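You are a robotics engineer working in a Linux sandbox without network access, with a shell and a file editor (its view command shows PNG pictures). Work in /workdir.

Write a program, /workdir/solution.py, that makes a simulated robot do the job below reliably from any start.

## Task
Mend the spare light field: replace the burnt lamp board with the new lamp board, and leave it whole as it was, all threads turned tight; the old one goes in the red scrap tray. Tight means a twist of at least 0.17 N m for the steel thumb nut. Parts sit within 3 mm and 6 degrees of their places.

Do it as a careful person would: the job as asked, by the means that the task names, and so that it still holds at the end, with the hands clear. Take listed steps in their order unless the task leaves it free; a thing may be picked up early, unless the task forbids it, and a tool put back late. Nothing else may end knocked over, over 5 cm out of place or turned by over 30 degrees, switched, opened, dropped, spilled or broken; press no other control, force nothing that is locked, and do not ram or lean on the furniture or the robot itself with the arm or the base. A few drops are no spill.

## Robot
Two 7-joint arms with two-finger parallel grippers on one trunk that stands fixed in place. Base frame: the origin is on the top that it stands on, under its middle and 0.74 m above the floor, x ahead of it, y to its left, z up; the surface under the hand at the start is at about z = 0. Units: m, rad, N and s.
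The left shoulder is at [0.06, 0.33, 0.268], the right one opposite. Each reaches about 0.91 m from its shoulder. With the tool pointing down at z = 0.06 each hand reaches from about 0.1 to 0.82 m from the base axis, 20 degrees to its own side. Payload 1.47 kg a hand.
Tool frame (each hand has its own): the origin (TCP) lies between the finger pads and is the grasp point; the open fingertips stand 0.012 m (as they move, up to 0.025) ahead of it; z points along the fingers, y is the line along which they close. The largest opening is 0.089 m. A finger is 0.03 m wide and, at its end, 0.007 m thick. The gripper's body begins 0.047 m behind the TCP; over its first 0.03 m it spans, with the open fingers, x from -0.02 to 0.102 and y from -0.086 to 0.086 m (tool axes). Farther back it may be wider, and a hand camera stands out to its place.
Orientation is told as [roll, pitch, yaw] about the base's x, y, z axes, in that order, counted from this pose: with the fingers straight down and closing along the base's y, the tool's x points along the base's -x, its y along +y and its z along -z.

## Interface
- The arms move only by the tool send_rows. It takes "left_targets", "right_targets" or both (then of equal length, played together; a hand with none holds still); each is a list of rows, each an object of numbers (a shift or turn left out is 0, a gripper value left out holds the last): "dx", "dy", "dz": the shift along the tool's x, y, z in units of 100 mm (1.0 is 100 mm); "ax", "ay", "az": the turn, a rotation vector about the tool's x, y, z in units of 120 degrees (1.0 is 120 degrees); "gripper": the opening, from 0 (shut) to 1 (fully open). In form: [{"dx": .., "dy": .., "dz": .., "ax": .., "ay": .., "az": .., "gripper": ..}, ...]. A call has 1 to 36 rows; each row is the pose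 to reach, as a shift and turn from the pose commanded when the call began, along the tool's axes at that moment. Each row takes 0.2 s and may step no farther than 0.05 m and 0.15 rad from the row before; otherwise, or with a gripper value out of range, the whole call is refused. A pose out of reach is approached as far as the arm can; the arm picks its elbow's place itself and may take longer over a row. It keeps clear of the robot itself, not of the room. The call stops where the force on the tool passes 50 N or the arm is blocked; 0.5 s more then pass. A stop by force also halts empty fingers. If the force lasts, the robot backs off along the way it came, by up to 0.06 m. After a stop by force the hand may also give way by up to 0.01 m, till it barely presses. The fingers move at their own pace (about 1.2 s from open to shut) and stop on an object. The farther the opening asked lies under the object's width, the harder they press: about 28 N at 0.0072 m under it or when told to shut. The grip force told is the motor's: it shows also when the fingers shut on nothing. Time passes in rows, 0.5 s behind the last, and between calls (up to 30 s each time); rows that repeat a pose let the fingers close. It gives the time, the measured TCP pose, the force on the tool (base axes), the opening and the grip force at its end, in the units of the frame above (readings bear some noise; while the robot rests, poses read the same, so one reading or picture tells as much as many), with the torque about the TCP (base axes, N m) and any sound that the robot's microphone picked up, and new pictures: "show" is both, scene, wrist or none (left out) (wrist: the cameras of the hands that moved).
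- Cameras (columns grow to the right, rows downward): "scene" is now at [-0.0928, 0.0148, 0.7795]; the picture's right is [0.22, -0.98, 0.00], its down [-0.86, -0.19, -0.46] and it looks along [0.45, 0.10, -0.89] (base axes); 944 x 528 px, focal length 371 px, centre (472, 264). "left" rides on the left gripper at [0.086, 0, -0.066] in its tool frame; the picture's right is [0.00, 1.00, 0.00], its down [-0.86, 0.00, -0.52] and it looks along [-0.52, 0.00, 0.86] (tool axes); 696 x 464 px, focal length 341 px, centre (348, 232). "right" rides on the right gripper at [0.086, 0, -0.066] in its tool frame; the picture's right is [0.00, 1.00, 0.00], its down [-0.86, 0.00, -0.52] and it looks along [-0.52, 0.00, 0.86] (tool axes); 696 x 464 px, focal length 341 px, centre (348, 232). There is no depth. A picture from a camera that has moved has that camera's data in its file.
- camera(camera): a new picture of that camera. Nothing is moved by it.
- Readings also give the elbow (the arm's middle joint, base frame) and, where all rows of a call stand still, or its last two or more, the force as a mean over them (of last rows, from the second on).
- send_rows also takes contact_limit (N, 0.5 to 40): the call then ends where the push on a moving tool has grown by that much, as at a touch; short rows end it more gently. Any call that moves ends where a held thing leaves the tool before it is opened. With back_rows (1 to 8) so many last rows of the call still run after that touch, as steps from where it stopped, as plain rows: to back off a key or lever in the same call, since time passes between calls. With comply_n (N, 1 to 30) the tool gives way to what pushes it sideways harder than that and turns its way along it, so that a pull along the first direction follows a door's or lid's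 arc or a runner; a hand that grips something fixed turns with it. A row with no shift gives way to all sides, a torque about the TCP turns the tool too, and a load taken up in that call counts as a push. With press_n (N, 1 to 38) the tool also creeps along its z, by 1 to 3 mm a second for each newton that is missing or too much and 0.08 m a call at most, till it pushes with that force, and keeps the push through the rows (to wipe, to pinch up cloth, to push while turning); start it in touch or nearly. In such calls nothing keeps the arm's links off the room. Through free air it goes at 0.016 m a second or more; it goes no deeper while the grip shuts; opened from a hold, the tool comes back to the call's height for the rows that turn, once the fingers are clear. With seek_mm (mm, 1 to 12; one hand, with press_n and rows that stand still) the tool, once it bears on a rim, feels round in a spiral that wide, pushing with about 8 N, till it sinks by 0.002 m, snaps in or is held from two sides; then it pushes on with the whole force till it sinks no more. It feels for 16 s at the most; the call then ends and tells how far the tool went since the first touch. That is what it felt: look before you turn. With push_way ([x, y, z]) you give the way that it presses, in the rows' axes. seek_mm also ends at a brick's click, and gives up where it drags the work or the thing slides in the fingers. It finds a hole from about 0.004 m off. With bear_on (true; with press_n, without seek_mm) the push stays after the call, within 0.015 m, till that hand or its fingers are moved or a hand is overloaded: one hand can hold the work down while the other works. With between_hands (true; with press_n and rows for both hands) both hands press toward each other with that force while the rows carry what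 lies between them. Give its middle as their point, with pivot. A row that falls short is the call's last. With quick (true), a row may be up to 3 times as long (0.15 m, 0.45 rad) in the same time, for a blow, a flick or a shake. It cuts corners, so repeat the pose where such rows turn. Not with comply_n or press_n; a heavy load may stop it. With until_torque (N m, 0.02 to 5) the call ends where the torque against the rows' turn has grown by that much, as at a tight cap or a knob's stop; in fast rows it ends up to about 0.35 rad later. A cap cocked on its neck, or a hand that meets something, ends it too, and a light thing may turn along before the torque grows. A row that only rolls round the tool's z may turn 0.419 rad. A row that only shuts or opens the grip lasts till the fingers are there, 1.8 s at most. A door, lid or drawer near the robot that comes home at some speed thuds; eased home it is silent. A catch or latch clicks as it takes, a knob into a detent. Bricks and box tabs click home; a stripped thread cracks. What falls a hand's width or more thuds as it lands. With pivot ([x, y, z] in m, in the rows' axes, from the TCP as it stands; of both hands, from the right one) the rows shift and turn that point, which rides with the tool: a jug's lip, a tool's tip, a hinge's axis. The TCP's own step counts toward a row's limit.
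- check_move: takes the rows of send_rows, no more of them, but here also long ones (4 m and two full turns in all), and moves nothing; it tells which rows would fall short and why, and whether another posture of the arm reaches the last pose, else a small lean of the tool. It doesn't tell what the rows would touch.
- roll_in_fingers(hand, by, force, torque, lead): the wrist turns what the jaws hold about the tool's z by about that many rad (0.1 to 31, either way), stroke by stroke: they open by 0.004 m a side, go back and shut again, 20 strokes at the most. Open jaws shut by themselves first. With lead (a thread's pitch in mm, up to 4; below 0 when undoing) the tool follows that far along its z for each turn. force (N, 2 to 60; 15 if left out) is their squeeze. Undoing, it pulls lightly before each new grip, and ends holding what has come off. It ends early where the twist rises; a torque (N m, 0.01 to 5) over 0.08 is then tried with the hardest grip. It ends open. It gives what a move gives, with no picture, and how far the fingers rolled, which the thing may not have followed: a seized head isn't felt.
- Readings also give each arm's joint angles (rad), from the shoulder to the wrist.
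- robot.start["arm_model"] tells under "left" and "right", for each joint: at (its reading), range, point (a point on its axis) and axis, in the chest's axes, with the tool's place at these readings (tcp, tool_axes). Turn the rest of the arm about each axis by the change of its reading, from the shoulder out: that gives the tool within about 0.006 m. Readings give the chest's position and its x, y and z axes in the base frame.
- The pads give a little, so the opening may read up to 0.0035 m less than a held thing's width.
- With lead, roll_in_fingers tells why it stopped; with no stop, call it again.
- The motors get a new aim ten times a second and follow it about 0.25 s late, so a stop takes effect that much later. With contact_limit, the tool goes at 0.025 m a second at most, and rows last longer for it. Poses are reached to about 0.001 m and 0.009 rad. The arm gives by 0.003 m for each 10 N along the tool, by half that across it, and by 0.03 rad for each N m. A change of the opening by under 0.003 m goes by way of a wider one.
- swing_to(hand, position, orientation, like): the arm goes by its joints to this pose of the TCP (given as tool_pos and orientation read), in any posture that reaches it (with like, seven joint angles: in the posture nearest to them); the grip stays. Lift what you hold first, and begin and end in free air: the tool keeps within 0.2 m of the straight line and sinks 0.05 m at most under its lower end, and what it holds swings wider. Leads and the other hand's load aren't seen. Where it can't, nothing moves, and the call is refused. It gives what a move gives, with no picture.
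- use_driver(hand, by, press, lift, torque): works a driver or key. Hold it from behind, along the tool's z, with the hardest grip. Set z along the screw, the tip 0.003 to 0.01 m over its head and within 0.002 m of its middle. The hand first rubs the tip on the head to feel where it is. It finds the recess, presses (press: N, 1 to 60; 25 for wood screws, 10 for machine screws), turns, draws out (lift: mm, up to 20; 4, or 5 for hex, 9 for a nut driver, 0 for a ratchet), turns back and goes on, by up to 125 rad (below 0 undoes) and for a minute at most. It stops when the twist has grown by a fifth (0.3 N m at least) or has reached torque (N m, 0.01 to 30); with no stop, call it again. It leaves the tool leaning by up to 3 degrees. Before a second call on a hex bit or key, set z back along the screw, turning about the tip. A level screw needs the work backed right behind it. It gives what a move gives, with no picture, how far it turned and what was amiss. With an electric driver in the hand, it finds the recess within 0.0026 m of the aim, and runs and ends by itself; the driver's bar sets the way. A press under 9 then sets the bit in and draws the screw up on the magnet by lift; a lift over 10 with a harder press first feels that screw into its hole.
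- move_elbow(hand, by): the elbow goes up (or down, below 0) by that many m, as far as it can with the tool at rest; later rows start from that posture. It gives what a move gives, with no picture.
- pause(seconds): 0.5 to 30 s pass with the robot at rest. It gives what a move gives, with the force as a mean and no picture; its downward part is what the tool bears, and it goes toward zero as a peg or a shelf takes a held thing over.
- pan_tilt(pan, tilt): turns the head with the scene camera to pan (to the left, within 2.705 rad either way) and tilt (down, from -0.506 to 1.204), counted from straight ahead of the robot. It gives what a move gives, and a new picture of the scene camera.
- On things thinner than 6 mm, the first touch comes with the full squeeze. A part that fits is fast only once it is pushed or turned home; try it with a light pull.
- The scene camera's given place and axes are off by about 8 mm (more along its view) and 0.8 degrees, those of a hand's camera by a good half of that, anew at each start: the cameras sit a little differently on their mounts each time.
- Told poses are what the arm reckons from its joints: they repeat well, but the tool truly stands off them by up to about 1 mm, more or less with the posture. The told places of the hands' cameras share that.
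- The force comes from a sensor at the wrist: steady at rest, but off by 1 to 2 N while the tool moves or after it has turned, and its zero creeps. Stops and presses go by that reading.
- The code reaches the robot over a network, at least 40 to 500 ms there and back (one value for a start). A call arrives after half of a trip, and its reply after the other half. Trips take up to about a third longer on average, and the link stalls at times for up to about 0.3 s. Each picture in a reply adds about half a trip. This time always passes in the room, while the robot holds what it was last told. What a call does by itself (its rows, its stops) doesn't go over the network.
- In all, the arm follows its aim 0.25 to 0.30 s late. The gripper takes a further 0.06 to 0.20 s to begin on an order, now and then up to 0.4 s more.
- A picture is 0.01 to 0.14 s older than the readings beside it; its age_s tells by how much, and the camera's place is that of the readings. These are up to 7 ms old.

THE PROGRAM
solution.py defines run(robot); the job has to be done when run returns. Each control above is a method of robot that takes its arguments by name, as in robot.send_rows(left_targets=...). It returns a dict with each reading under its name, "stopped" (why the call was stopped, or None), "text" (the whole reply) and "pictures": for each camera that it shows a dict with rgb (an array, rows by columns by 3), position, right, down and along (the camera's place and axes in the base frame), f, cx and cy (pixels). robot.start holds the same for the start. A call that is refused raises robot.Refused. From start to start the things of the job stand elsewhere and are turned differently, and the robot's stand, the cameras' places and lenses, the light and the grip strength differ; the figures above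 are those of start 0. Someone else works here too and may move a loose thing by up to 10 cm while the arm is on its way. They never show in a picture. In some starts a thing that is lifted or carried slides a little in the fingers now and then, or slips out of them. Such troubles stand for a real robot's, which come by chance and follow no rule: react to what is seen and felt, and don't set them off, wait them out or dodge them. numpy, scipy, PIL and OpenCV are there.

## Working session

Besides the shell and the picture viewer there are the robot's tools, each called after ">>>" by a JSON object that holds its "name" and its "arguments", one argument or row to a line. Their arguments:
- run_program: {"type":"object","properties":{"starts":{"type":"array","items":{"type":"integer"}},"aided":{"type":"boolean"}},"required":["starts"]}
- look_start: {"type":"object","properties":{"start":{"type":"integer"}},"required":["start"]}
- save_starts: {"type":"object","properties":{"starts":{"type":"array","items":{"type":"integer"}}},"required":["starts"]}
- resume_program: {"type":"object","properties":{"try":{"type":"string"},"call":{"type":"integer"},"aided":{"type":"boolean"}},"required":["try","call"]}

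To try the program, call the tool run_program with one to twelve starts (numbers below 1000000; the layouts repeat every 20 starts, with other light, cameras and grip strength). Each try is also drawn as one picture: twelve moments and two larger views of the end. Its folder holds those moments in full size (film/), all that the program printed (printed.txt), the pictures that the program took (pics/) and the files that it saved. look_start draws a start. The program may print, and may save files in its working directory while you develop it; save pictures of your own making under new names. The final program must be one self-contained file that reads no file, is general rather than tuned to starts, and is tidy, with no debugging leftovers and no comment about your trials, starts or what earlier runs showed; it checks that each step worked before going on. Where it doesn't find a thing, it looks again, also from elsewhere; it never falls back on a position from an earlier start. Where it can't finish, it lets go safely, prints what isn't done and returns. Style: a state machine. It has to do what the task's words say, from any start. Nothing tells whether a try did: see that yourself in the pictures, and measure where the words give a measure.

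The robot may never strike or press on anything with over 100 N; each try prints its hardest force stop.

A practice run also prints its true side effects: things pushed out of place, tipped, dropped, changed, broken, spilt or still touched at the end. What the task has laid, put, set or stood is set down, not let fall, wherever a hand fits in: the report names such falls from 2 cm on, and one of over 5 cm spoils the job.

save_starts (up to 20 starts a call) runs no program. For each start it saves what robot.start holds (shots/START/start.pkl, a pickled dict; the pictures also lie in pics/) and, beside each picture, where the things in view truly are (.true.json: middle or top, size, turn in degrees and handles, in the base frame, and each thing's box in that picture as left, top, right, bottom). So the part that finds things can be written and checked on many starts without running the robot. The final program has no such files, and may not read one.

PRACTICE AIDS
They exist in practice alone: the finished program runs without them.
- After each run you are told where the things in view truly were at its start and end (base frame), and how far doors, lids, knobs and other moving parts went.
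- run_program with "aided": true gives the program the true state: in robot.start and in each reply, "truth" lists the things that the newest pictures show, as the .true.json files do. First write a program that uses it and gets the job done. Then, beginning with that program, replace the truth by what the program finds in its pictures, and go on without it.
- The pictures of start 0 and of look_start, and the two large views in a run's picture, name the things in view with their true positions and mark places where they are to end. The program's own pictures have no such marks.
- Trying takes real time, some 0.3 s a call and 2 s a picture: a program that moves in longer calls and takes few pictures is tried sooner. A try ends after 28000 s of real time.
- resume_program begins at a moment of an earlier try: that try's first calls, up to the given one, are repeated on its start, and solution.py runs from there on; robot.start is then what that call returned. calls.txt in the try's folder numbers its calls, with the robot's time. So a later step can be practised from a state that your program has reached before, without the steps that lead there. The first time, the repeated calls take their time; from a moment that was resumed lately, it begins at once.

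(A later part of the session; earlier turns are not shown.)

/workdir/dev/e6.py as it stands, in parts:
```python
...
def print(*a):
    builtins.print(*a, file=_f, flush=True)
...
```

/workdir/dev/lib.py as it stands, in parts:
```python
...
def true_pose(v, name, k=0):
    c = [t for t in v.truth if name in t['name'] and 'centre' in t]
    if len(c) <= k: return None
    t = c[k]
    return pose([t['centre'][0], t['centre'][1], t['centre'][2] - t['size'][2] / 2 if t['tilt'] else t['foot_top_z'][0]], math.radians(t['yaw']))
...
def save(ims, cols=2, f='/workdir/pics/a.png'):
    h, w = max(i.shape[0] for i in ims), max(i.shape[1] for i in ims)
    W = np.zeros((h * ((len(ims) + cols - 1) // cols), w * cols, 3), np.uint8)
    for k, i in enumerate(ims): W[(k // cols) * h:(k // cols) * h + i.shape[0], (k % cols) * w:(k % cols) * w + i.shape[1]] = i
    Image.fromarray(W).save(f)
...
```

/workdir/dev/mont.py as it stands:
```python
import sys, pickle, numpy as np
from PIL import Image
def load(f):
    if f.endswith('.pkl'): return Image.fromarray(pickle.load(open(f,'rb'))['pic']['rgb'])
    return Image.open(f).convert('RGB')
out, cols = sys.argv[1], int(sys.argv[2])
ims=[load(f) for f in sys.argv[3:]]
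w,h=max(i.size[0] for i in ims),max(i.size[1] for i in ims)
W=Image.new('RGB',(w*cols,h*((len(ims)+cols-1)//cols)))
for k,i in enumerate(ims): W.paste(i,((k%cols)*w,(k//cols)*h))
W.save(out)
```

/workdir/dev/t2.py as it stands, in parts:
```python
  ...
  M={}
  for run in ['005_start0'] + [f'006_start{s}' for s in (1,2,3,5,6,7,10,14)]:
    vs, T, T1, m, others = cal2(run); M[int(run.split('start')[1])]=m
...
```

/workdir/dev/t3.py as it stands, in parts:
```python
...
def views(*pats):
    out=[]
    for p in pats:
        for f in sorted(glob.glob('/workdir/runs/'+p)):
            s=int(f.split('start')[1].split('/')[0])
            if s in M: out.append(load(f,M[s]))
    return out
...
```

View /workdir/pics/a.png

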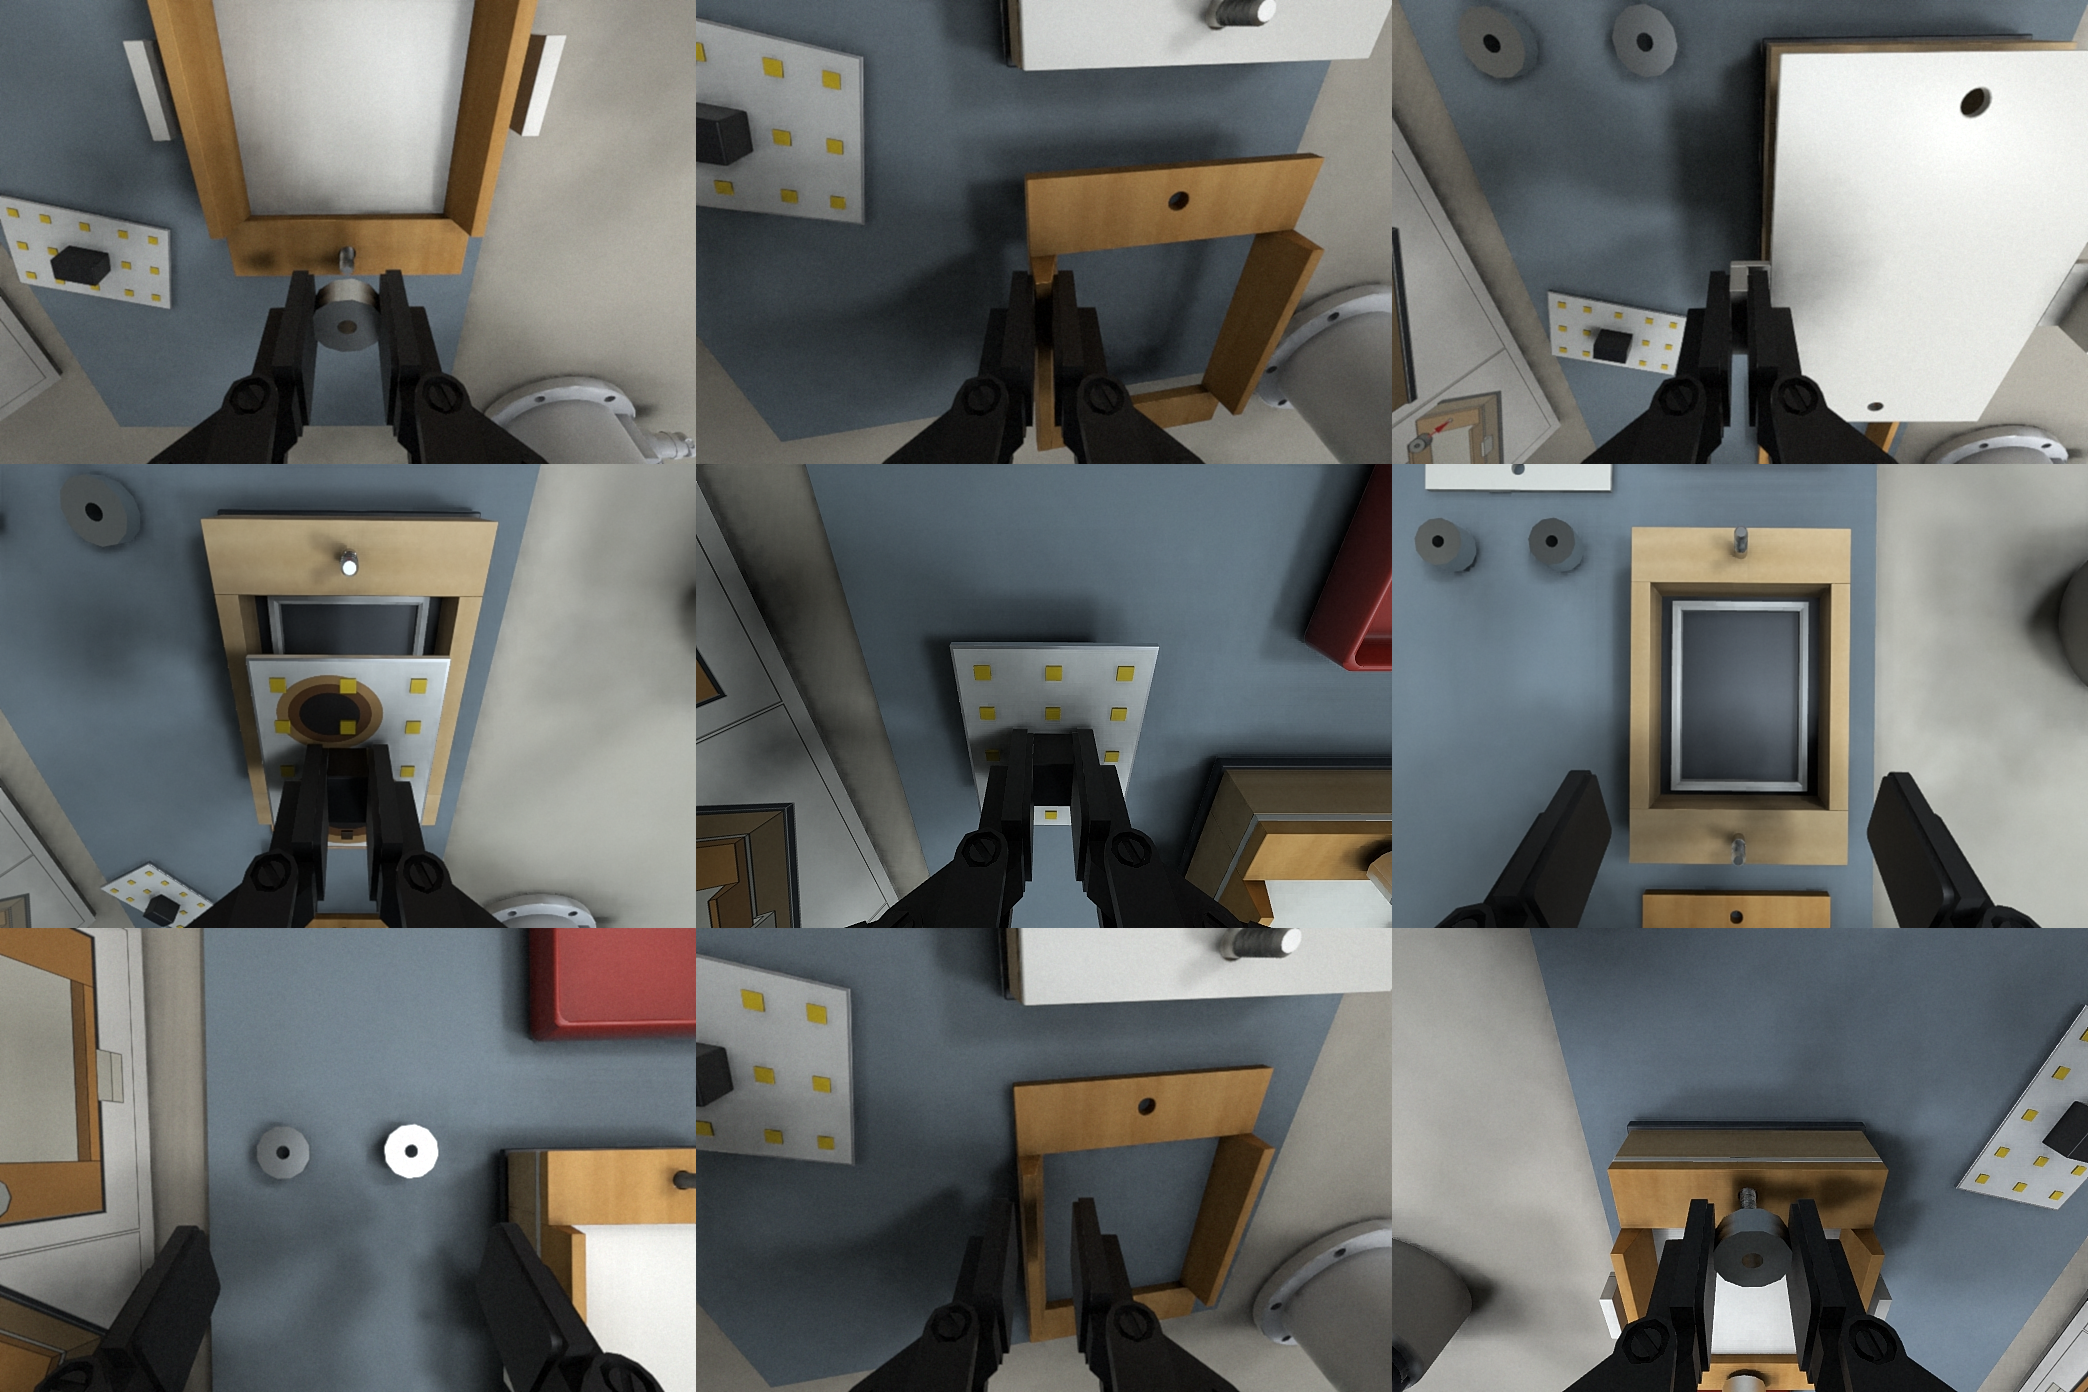

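```bash
cd /workdir; python - <<'E'
import pickle, numpy as np, json
np.set_printoptions(suppress=True, precision=2, linewidth=200)
for s in range(20):
    d=pickle.load(open(f'shots/{s}/start.pkl','rb'))
    t=json.load(open(f'shots/{s}/pics/000_scene.true.json'))['things']
    h=[x for x in t if 'housing' in x['name']][0]['centre']
    print(s, h[:2], 'R',np.array(d['right_tool_pos']), np.array(d['right_elbow']), np.array(d['right_joint angles']), 'L', np.array(d['left_tool_pos']), np.array(d['left_elbow']))
m=d['arm_model']['left']
print(m if not isinstance(m,dict) else {k:v for k,v in m.items()})
print([k for k in d])
E
python dev/mont.py pics/a.png 2 shots/8/pics/000_scene.png shots/12/pics/000_scene.png shots/2/pics/000_scene.png shots/10/pics/000_scene.png; grep -v TRUE runs/007_start9/log.txt | tail -22 | cut -c1-230;  grep -v TRUE runs/007_start12/log.txt | tail -6 | cut -c1-230
```

```text
0 [0.238, 0.045] R [ 0.38 -0.09  0.32] [ 0.05 -0.35  0.56] [ 0.79 -0.26 -0.13  2.04 -0.03  1.36 -2.47] L [0.38 0.26 0.32] [0.07 0.53 0.49]
1 [0.238, 0.045] R [ 0.38 -0.08  0.36] [ 0.05 -0.35  0.56] [ 0.76 -0.24 -0.09  1.91 -0.02  1.47 -2.47] L [0.35 0.17 0.35] [0.04 0.45 0.54]
2 [0.288, -0.005] R [ 0.35 -0.18  0.34] [ 0.02 -0.45  0.54] [ 1.08 -0.58 -0.43  2.19 -0.23  1.5  -2.41] L [0.44 0.15 0.27] [0.06 0.34 0.56]
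3 [0.238, 0.045] R [ 0.37 -0.12  0.34] [ 0.05 -0.39  0.56] [ 1.07 -0.36 -0.38  2.05 -0.14  1.44 -2.42] L [0.36 0.16 0.35] [0.02 0.41 0.55]
4 [0.238, 0.045] R [ 0.37 -0.13  0.32] [ 0.04 -0.41  0.55] [ 1.08 -0.43 -0.41  2.14 -0.17  1.4  -2.41] L [0.42 0.2  0.32] [0.03 0.37 0.56]
5 [0.288, 0.095] R [ 0.49 -0.07  0.27] [ 0.13 -0.3   0.56] [ 0.19  0.09  0.38  1.83 -0.04  1.22 -2.57] L [0.41 0.29 0.32] [0.06 0.53 0.49]
6 [0.238, 0.045] R [ 0.38 -0.08  0.36] [ 0.05 -0.35  0.56] [ 0.76 -0.24 -0.09  1.92 -0.02  1.46 -2.47] L [0.42 0.19 0.31] [0.05 0.41 0.55]
7 [0.238, 0.045] R [ 0.38 -0.09  0.31] [ 0.05 -0.35  0.56] [ 0.79 -0.26 -0.12  2.06 -0.03  1.33 -2.47] L [0.41 0.22 0.28] [0.08 0.49 0.52]
8 [0.288, 0.095] R [ 0.39 -0.06  0.32] [ 0.06 -0.33  0.57] [ 0.63 -0.18  0.06  1.97  0.01  1.36 -2.46] L [0.38 0.26 0.34] [0.07 0.53 0.49]
9 [0.238, 0.045] R [ 0.38 -0.11  0.29] [ 0.05 -0.38  0.56] [ 1.02 -0.35 -0.35  2.17 -0.12  1.29 -2.42] L [0.33 0.2  0.35] [-0.01  0.45  0.53]
10 [0.288, -0.055] R [ 0.37 -0.28  0.32] [ 0.03 -0.52  0.49] [ 1.23 -0.85 -0.69  2.25 -0.5   1.61 -2.43] L [0.39 0.05 0.33] [0.06 0.32 0.57]
11 [0.224, 0.048] R [ 0.45 -0.1   0.27] [ 0.08 -0.31  0.56] [ 0.45 -0.08  0.07  2.02  0.01  1.21 -2.62] L [0.41 0.22 0.32] [0.07 0.47 0.53]
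12 [0.288, 0.095] R [ 0.39 -0.05  0.3 ] [ 0.06 -0.32  0.57] [ 0.62 -0.15  0.08  2.    0.01  1.3  -2.44] L [0.38 0.27 0.31] [0.06 0.54 0.48]
13 [0.238, -0.005] R [ 0.32 -0.22  0.36] [-0.01 -0.48  0.52] [ 1.04 -0.74 -0.4   2.21 -0.27  1.63 -2.43] L [0.38 0.11 0.3 ] [0.04 0.38 0.56]
14 [0.226, -0.004] R [ 0.44 -0.31  0.27] [ 0.05 -0.47  0.53] [ 1.2  -0.59 -0.94  2.21 -0.48  1.34 -2.67] L [0.47 0.14 0.25] [0.09 0.31 0.56]
15 [0.288, -0.055] R [ 0.36 -0.29  0.32] [ 0.02 -0.53  0.48] [ 1.22 -0.9  -0.69  2.29 -0.53  1.62 -2.42] L [0.39 0.05 0.3 ] [0.06 0.32 0.57]
16 [0.238, -0.005] R [ 0.39 -0.24  0.34] [ 0.05 -0.49  0.52] [ 1.32 -0.7  -0.74  2.14 -0.45  1.56 -2.42] L [0.36 0.14 0.35] [0.04 0.41 0.55]
17 [0.288, 0.095] R [ 0.39 -0.04  0.3 ] [ 0.07 -0.32  0.56] [ 0.64 -0.14  0.07  1.99  0.01  1.29 -2.43] L [0.38 0.26 0.31] [0.   0.44 0.54]
18 [0.238, 0.045] R [ 0.38 -0.09  0.33] [ 0.04 -0.36  0.56] [ 0.79 -0.28 -0.13  2.02 -0.04  1.4  -2.47] L [0.38 0.26 0.36] [0.04 0.5  0.51]
19 [0.238, 0.045] R [ 0.43 -0.17  0.27] [ 0.09 -0.42  0.55] [ 1.44 -0.41 -0.89  2.15 -0.33  1.28 -2.44] L [0.41 0.22 0.28] [0.06 0.46 0.53]
{'at': [1.27217, -0.57474, -0.77021, 2.23891, -0.39584, 1.3535, -2.46336], 'range': [[-3.05433, 3.05433], [-2.02458, 2.05949], [-3.05433, 3.05433], [-0.05236, 3.15905], [-3.05433, 3.05433], [-1.65806, 3.10669], [-3.05433, 3.05433]], 'point': [[0.06, 0.33, 0.0], [0.06, 0.33, 0.0], [0.0132, 0.4822, 0.246], [0.0574, 0.4628, 0.2664], [0.3486, 0.2666, 0.2631], [0.3486, 0.2666, 0.2631], [0.4078, 0.2186, 0.1662]], 'axis': [[0.0, 0.0, -1.0], [0.9558, 0.2941, 0.0], [0.1599, -0.5195, -0.8393], [0.5141, 0.7697, -0.3785], [-0.7606, 0.6131, 0.2137], [0.6273, 0.7788, -0.0019], [-0.0004, 0.0027, 1.0]], 'slides': [False, False, False, False, False, False, False], 'tcp': [0.4079, 0.2182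, 0.0164], 'tool_axes': [[-1.0, -0.0003, -0.0004], [-0.0003, 1.0, -0.0027], [0.0004, -0.0027, -1.0]]}
['stopped', 'text', 'time_s', 'left_tool_pos', 'left_orientation', 'left_contact_force', 'left_torque', 'left_grip_width', 'left_grasp_force', 'left_joint angles', 'left_elbow', 'right_tool_pos', 'right_orientation', 'right_contact_force', 'right_torque', 'right_grip_width', 'right_grasp_force', 'right_joint angles', 'right_elbow', 'chest position', 'chest axes', 'head pan, tilt', 'pictures', 'arm_model']
    t 79.4 c [0.338, -0.185, 0.037] rel [  0.  -0. -23.] -68.0 tilt 0 [0.03, 0.044] w 0.0231 F [-0.1 -0.1 -0.4] T [0.01 0.   0.  ] 
[1.098, 0.583, -0.024, 1.737, 0.016, 0.819, -0.506]
    t 80.9 c [0.336, -0.035, 0.036] rel [ -0.   0. -24.] -68.0 tilt 0 [0.029, 0.043] w 0.0231 F [ 0.   0.  -0.3] T [-0.02  0.    0.  ] 
    t 82.3 c [0.34, -0.185, 0.036] rel [ -0.   0. -23.] -68.0 tilt 1 [0.028, 0.043] w 0.0231 F [ 0.   0.2 -0.5] T [-0.04  0.    0.  ] 
[1.091, 0.595, -0.021, 1.719, 0.017, 0.836, -0.503]
    t 83.8 c [0.337, -0.035, 0.036] rel [ -1.  -0. -24.] -68.0 tilt 0 [0.029, 0.043] w 0.0231 F [ 0.1  0.  -0.4] T [0.   0.02 0.  ] 
down t 87.0 p [ 0.3378 -0.035   0.0394] o [-0.005  0.002  1.574] q7 -0.653 F [-0.1  0.2  0.5] T [0.02 0.   0.  ] w 0.0231 gf 27.5 stopped in row 12 (left hand): the force on the tool changed
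at nut t 96.4 p [ 0.2374 -0.0223  0.0756] o [ 0.     0.004 -0.523] q7 -2.559 F [ 0.2 -1.3 -0.8] T [ 0.18  0.   -0.02] w 0.0364 gf 0.1 
  stroke t 103.7 p [ 0.2385 -0.0228  0.0769] o [ 0.005  0.003 -0.526] q7 -2.55 F [ 0.4 -1.5 -1. ] T [ 0.21  0.04 -0.02] w 0.036 gf 0.1 
  stroke t 110.6 p [ 0.2379 -0.023   0.0774] o [ 0.005  0.004 -0.522] q7 -2.541 F [ 0.4 -1.4 -0.6] T [ 0.19  0.04 -0.02] w 0.0353 gf 0.0 
  stroke t 117.8 p [ 0.2378 -0.0226  0.0783] o [ 0.002  0.002 -0.524] q7 -2.548 F [ 0.7 -1.5 -1. ] T [ 0.21  0.08 -0.01] w 0.0364 gf 0.0 
  stroke t 125.1 p [ 0.2378 -0.0229  0.0787] o [ 0.005  0.002 -0.523] q7 -2.541 F [ 0.5 -1.7 -0.9] T [ 0.23  0.04 -0.02] w 0.0357 gf 0.1 
  stroke t 132.1 p [ 0.2384 -0.0229  0.08  ] o [ 0.005  0.004 -0.527] q7 -2.548 F [ 0.5 -1.5 -1. ] T [ 0.2   0.05 -0.01] w 0.036 gf 0.1 
  stroke t 139.4 p [ 0.2381 -0.0229  0.081 ] o [ 0.005  0.007 -0.523] q7 -2.546 F [ 0.3 -1.4 -0.8] T [ 0.19  0.01 -0.01] w 0.0357 gf 0.0 
  stroke t 146.5 p [ 0.2382 -0.0229  0.0811] o [ 0.002  0.002 -0.52 ] q7 -2.546 F [ 0.4 -1.6 -1. ] T [ 0.21  0.02 -0.02] w 0.036 gf 0.0 
  stroke t 150.5 p [ 0.2383 -0.0228  0.0826] o [0.    0.002 4.716] q7 2.684 F [-0.1  0.  -0.2] T [-0.01 -0.01  0.  ] w 0.0245 gf 27.7 
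pull t 152.4 p [ 0.2383 -0.0232  0.0945] o [-0.002  0.002  4.712] q7 2.66 F [ 0.  -0.1 -0.7] T [ 0.02  0.01 -0.01] w 0.0245 gf 28.1 
    t 158.5 c [0.238, -0.023, 0.086] rel [  0.  -0. -19.] -80.0 tilt 0 [0.079, 0.093] w 0.0245 F [ 0.   0.  -0.5] T [-0.01  0.    0.  ] 
    t 160.3 c [0.399, -0.035, 0.085] rel [  0.   0. -19.] -80.0 tilt 0 [0.078, 0.092] w 0.0245 F [ 0.   0.  -0.6] T [-0.01  0.    0.01] 
    t 161.3 c [0.396, -0.028, 0.016] rel [ -1.   7. -34.] -73.0 tilt 3 [0.008, 0.024] w 0.0129 F [-0.1  0.  -1.7] T [ 0.04  0.   -0.01] 
STOP t 162.3 p [ 0.3955 -0.0461  0.0501] o [-0.002  0.002  1.562] q7 -0.651 F [-1.6 -1.5  0.1] T [ 0.16 -0.18 -0.01] w 0.0 gf 22.0 stopped in row 2 (left hand): the held thing left the tool; 
{'stopped': 'stopped in row 2 (left hand): the held thing left the tool; the commanded pose is now the measured one'}
    t 82.2 c [0.388, 0.017, 0.041] rel [  0.   2. -19.] -57.0 tilt 0 [0.034, 0.048] w 0.0245 F [ 0.4 -0.2 -0.6] T [ 0.02  0.06 -0.02] {'stopped': None, 'hardest press of base, trunk or arm so far': '58 N', 'stops so far': 1}
    t 83.7 c [0.389, -0.134, 0.04] rel [  0.   1. -19.] -57.0 tilt 0 [0.033, 0.047] w 0.0245 F [ 0.4  0.  -0.3] T [0.01 0.05 0.  ] {'stopped': None, 'hardest press of base, trunk or arm so far': '58 N', 'stops so far': 1}
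[1.084, 0.548, -0.145, 1.805, 0.106, 0.799, -0.686]
    t 85.1 c [0.388, -0.066, 0.016] rel [  1. -82. -44.] -66.0 tilt 0 [0.009, 0.023] w 0.0 F [ 0.1 -0.1  0.3] T [ 0.02  0.01 -0.01] {'stopped': None, 'hardest press of base, trunk or arm so far': '58 N', 'stops so far': 1}
STOP t 86.0 p [0.3876 0.0152 0.0601] o [ 0.004 -0.002  1.569] q7 -0.874 F [-0.1  0.   0.1] T [ 0.02 -0.02  0.  ] w 0.0 gf 23.0 stopped in row 1 (left hand): the held thing left the tool; 
{'stopped': 'stopped in row 1 (left hand): the held thing left the tool; the commanded pose is now the measured one', 'hardest press of base, trunk or arm so far': '58 N', 'stops so far': 1}
```

View /workdir/pics/a.png

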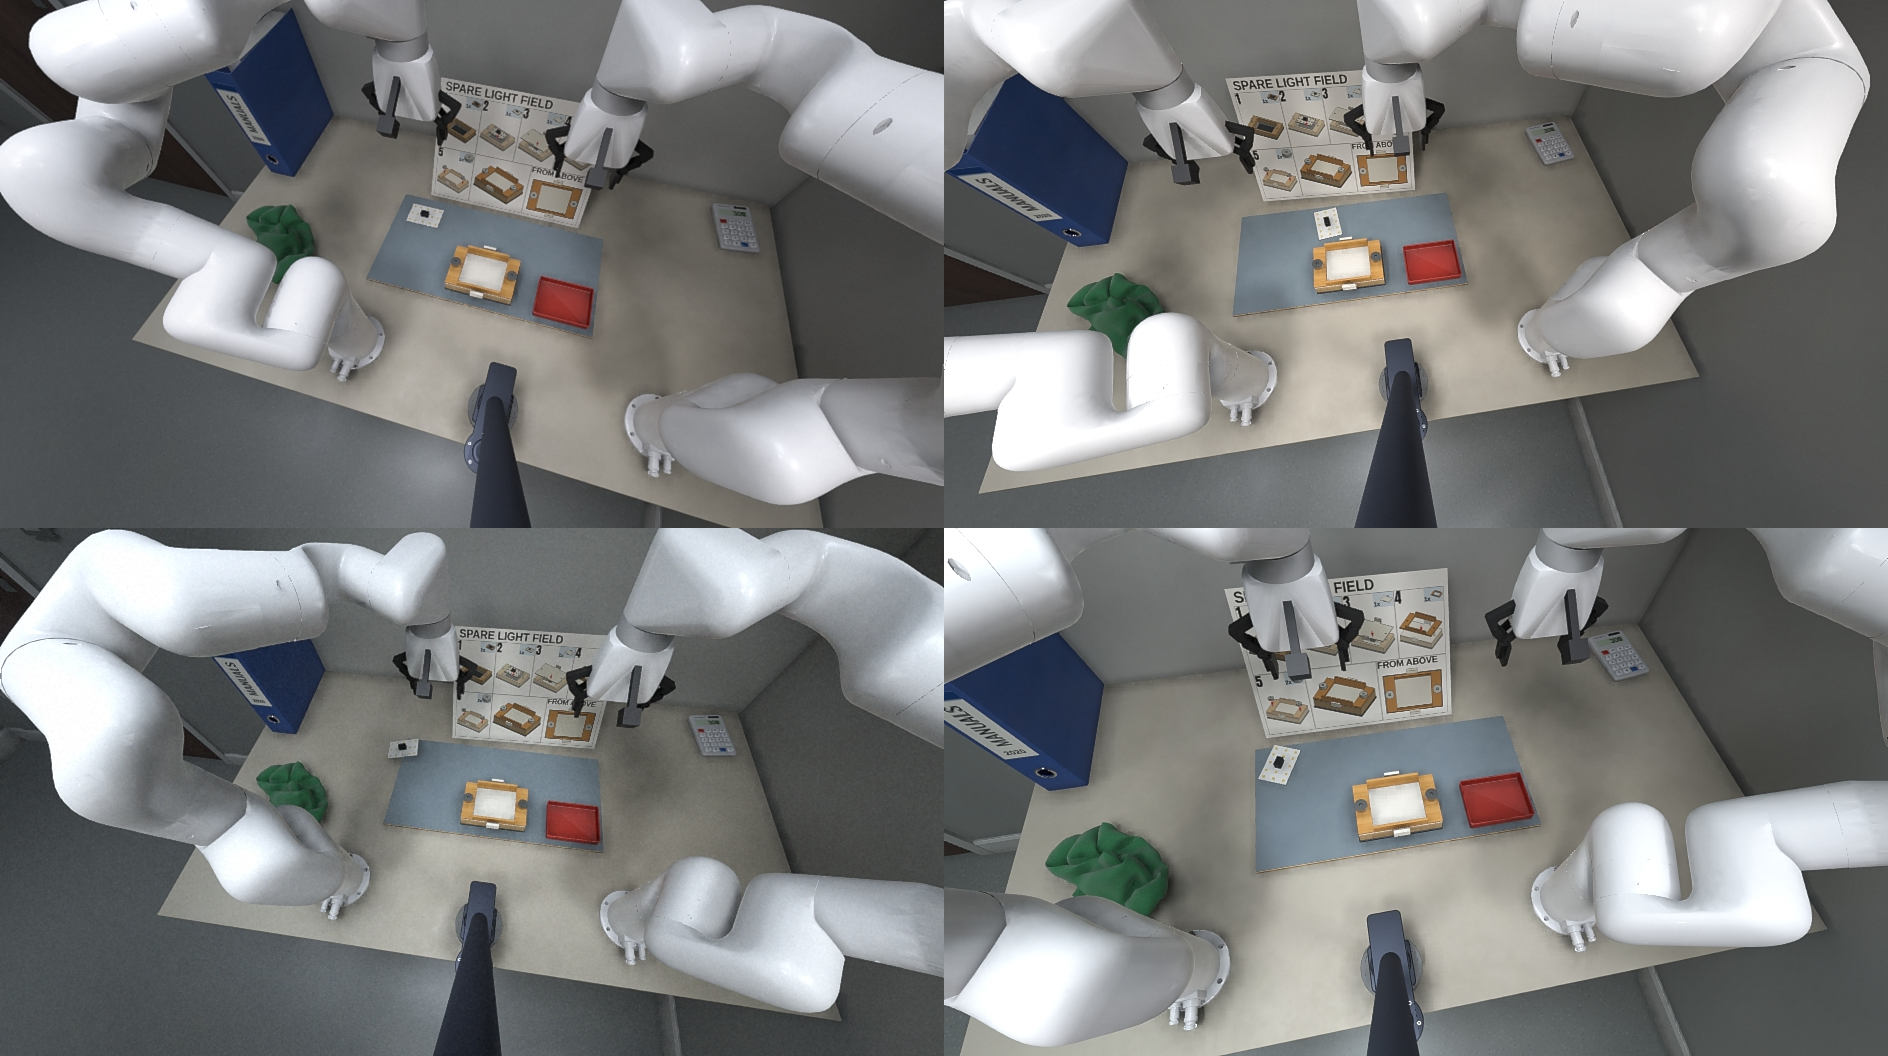

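```bash
cd /workdir; cat > /tmp/c.py <<'E'
exec(open('/workdir/dev/t3.py').read())
def st(v,shape,T,col,B):
    if T is None: return None
    sp=apply(T,shape.spots[shape.colours==COLOURS.index(col)]); ok=v.sees(sp,[(shape,T)]+B); r,c,_=v.cells(v.project(sp))
    if ok.sum()<2: return None
    L=v.image.mean(2); L=L/np.median(L[v.clear])
    return np.median(v.blueness[r,c][ok]), np.median(L[r,c][ok])
for s,run in [(s,f'006_start{s}') for s in (1,2,3,5,6,7,10,14)]+[(3,'007_start3'),(10,'007_start10')]:
    v=views(run+'/*high.pkl')[1]; out=[]
    for shape,name,col in ((KIT,'kit','blue'),(TRAY,'red scrap','red'),(FRAME,'frame','wood'),(HOUSING,'housing','wood'),(PANE,'pane','white'),(NUT,'nut','pale'),(NEW_BOARD,'new','white'),(NEW_BOARD,'new','yellow')):
        r=st(v,shape,true_pose(v,name),col,[(FRAME,true_pose(v,'frame'))] if shape in (PANE,HOUSING) else [])
        out.append('%s %s'%(name[:4], '-' if r is None else '%.3f/%.2f'%r))
    print(s,' '.join(out))
ims=[]
for p in ('007_start3/05*','007_start3/19*','007_start3/23*','007_start10/05*','007_start10/19*','007_start10/23*','005_start0/20*','005_start0/31*','005_start0/14*'):
    v=views(p)[0]; T=true_pose(v,'housing')
    for u in (-.068,.068):
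        q=v.project(apply(T,[u,0,.05])).round().astype(int)
        if min(q)<30 or q[1]>434: continue
        ims.append(cv2.resize(v.rgb[q[1]-30:q[1]+30,q[0]-30:q[0]+30],None,fx=4,fy=4,interpolation=cv2.INTER_CUBIC))
save(ims,6)
E
python /tmp/c.py
```

```text
1 kit 0.051/0.84 red  -0.255/0.40 fram -0.246/1.11 hous - pane -0.011/1.81 nut -0.007/2.05 new 0.001/1.14 new -0.051/1.21
2 kit 0.082/0.91 red  -0.301/0.34 fram -0.216/1.17 hous - pane 0.014/1.93 nut 0.020/2.17 new 0.027/1.14 new -0.034/1.10
3 kit 0.059/0.86 red  -0.263/0.77 fram -0.232/1.17 hous - pane -0.002/1.91 nut 0.000/2.07 new 0.006/1.46 new -0.186/1.14
5 kit 0.074/0.92 red  -0.246/0.81 fram -0.220/1.22 hous - pane 0.008/1.94 nut 0.013/2.17 new 0.018/1.63 new -0.186/1.19
6 kit 0.083/0.85 red  -0.319/0.44 fram -0.211/1.16 hous - pane 0.018/1.86 nut 0.000/2.00 new 0.029/1.26 new -0.028/1.12
7 kit 0.060/0.98 red  -0.313/0.59 fram -0.232/1.23 hous - pane -0.004/1.96 nut -0.000/2.14 new 0.004/1.70 new -0.152/1.33
10 kit 0.052/0.93 red  -0.342/0.61 fram -0.240/1.20 hous - pane -0.013/1.89 nut -0.000/2.03 new -0.003/1.22 new -0.249/0.92
14 kit 0.071/0.92 red  -0.247/0.67 fram -0.220/1.22 hous - pane 0.006/1.93 nut 0.000/2.07 new 0.018/1.00 new -0.068/0.96
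3 kit 0.057/0.84 red  -0.261/0.75 fram -0.245/0.72 hous -0.122/1.36 pane -0.007/1.66 nut 0.022/1.10 new 0.006/1.38 new -0.175/1.09
10 kit 0.047/0.80 red  -0.343/0.59 fram -0.252/0.89 hous -0.133/1.35 pane -0.017/1.66 nut 0.014/1.12 new -0.003/1.30 new -0.241/0.96
```

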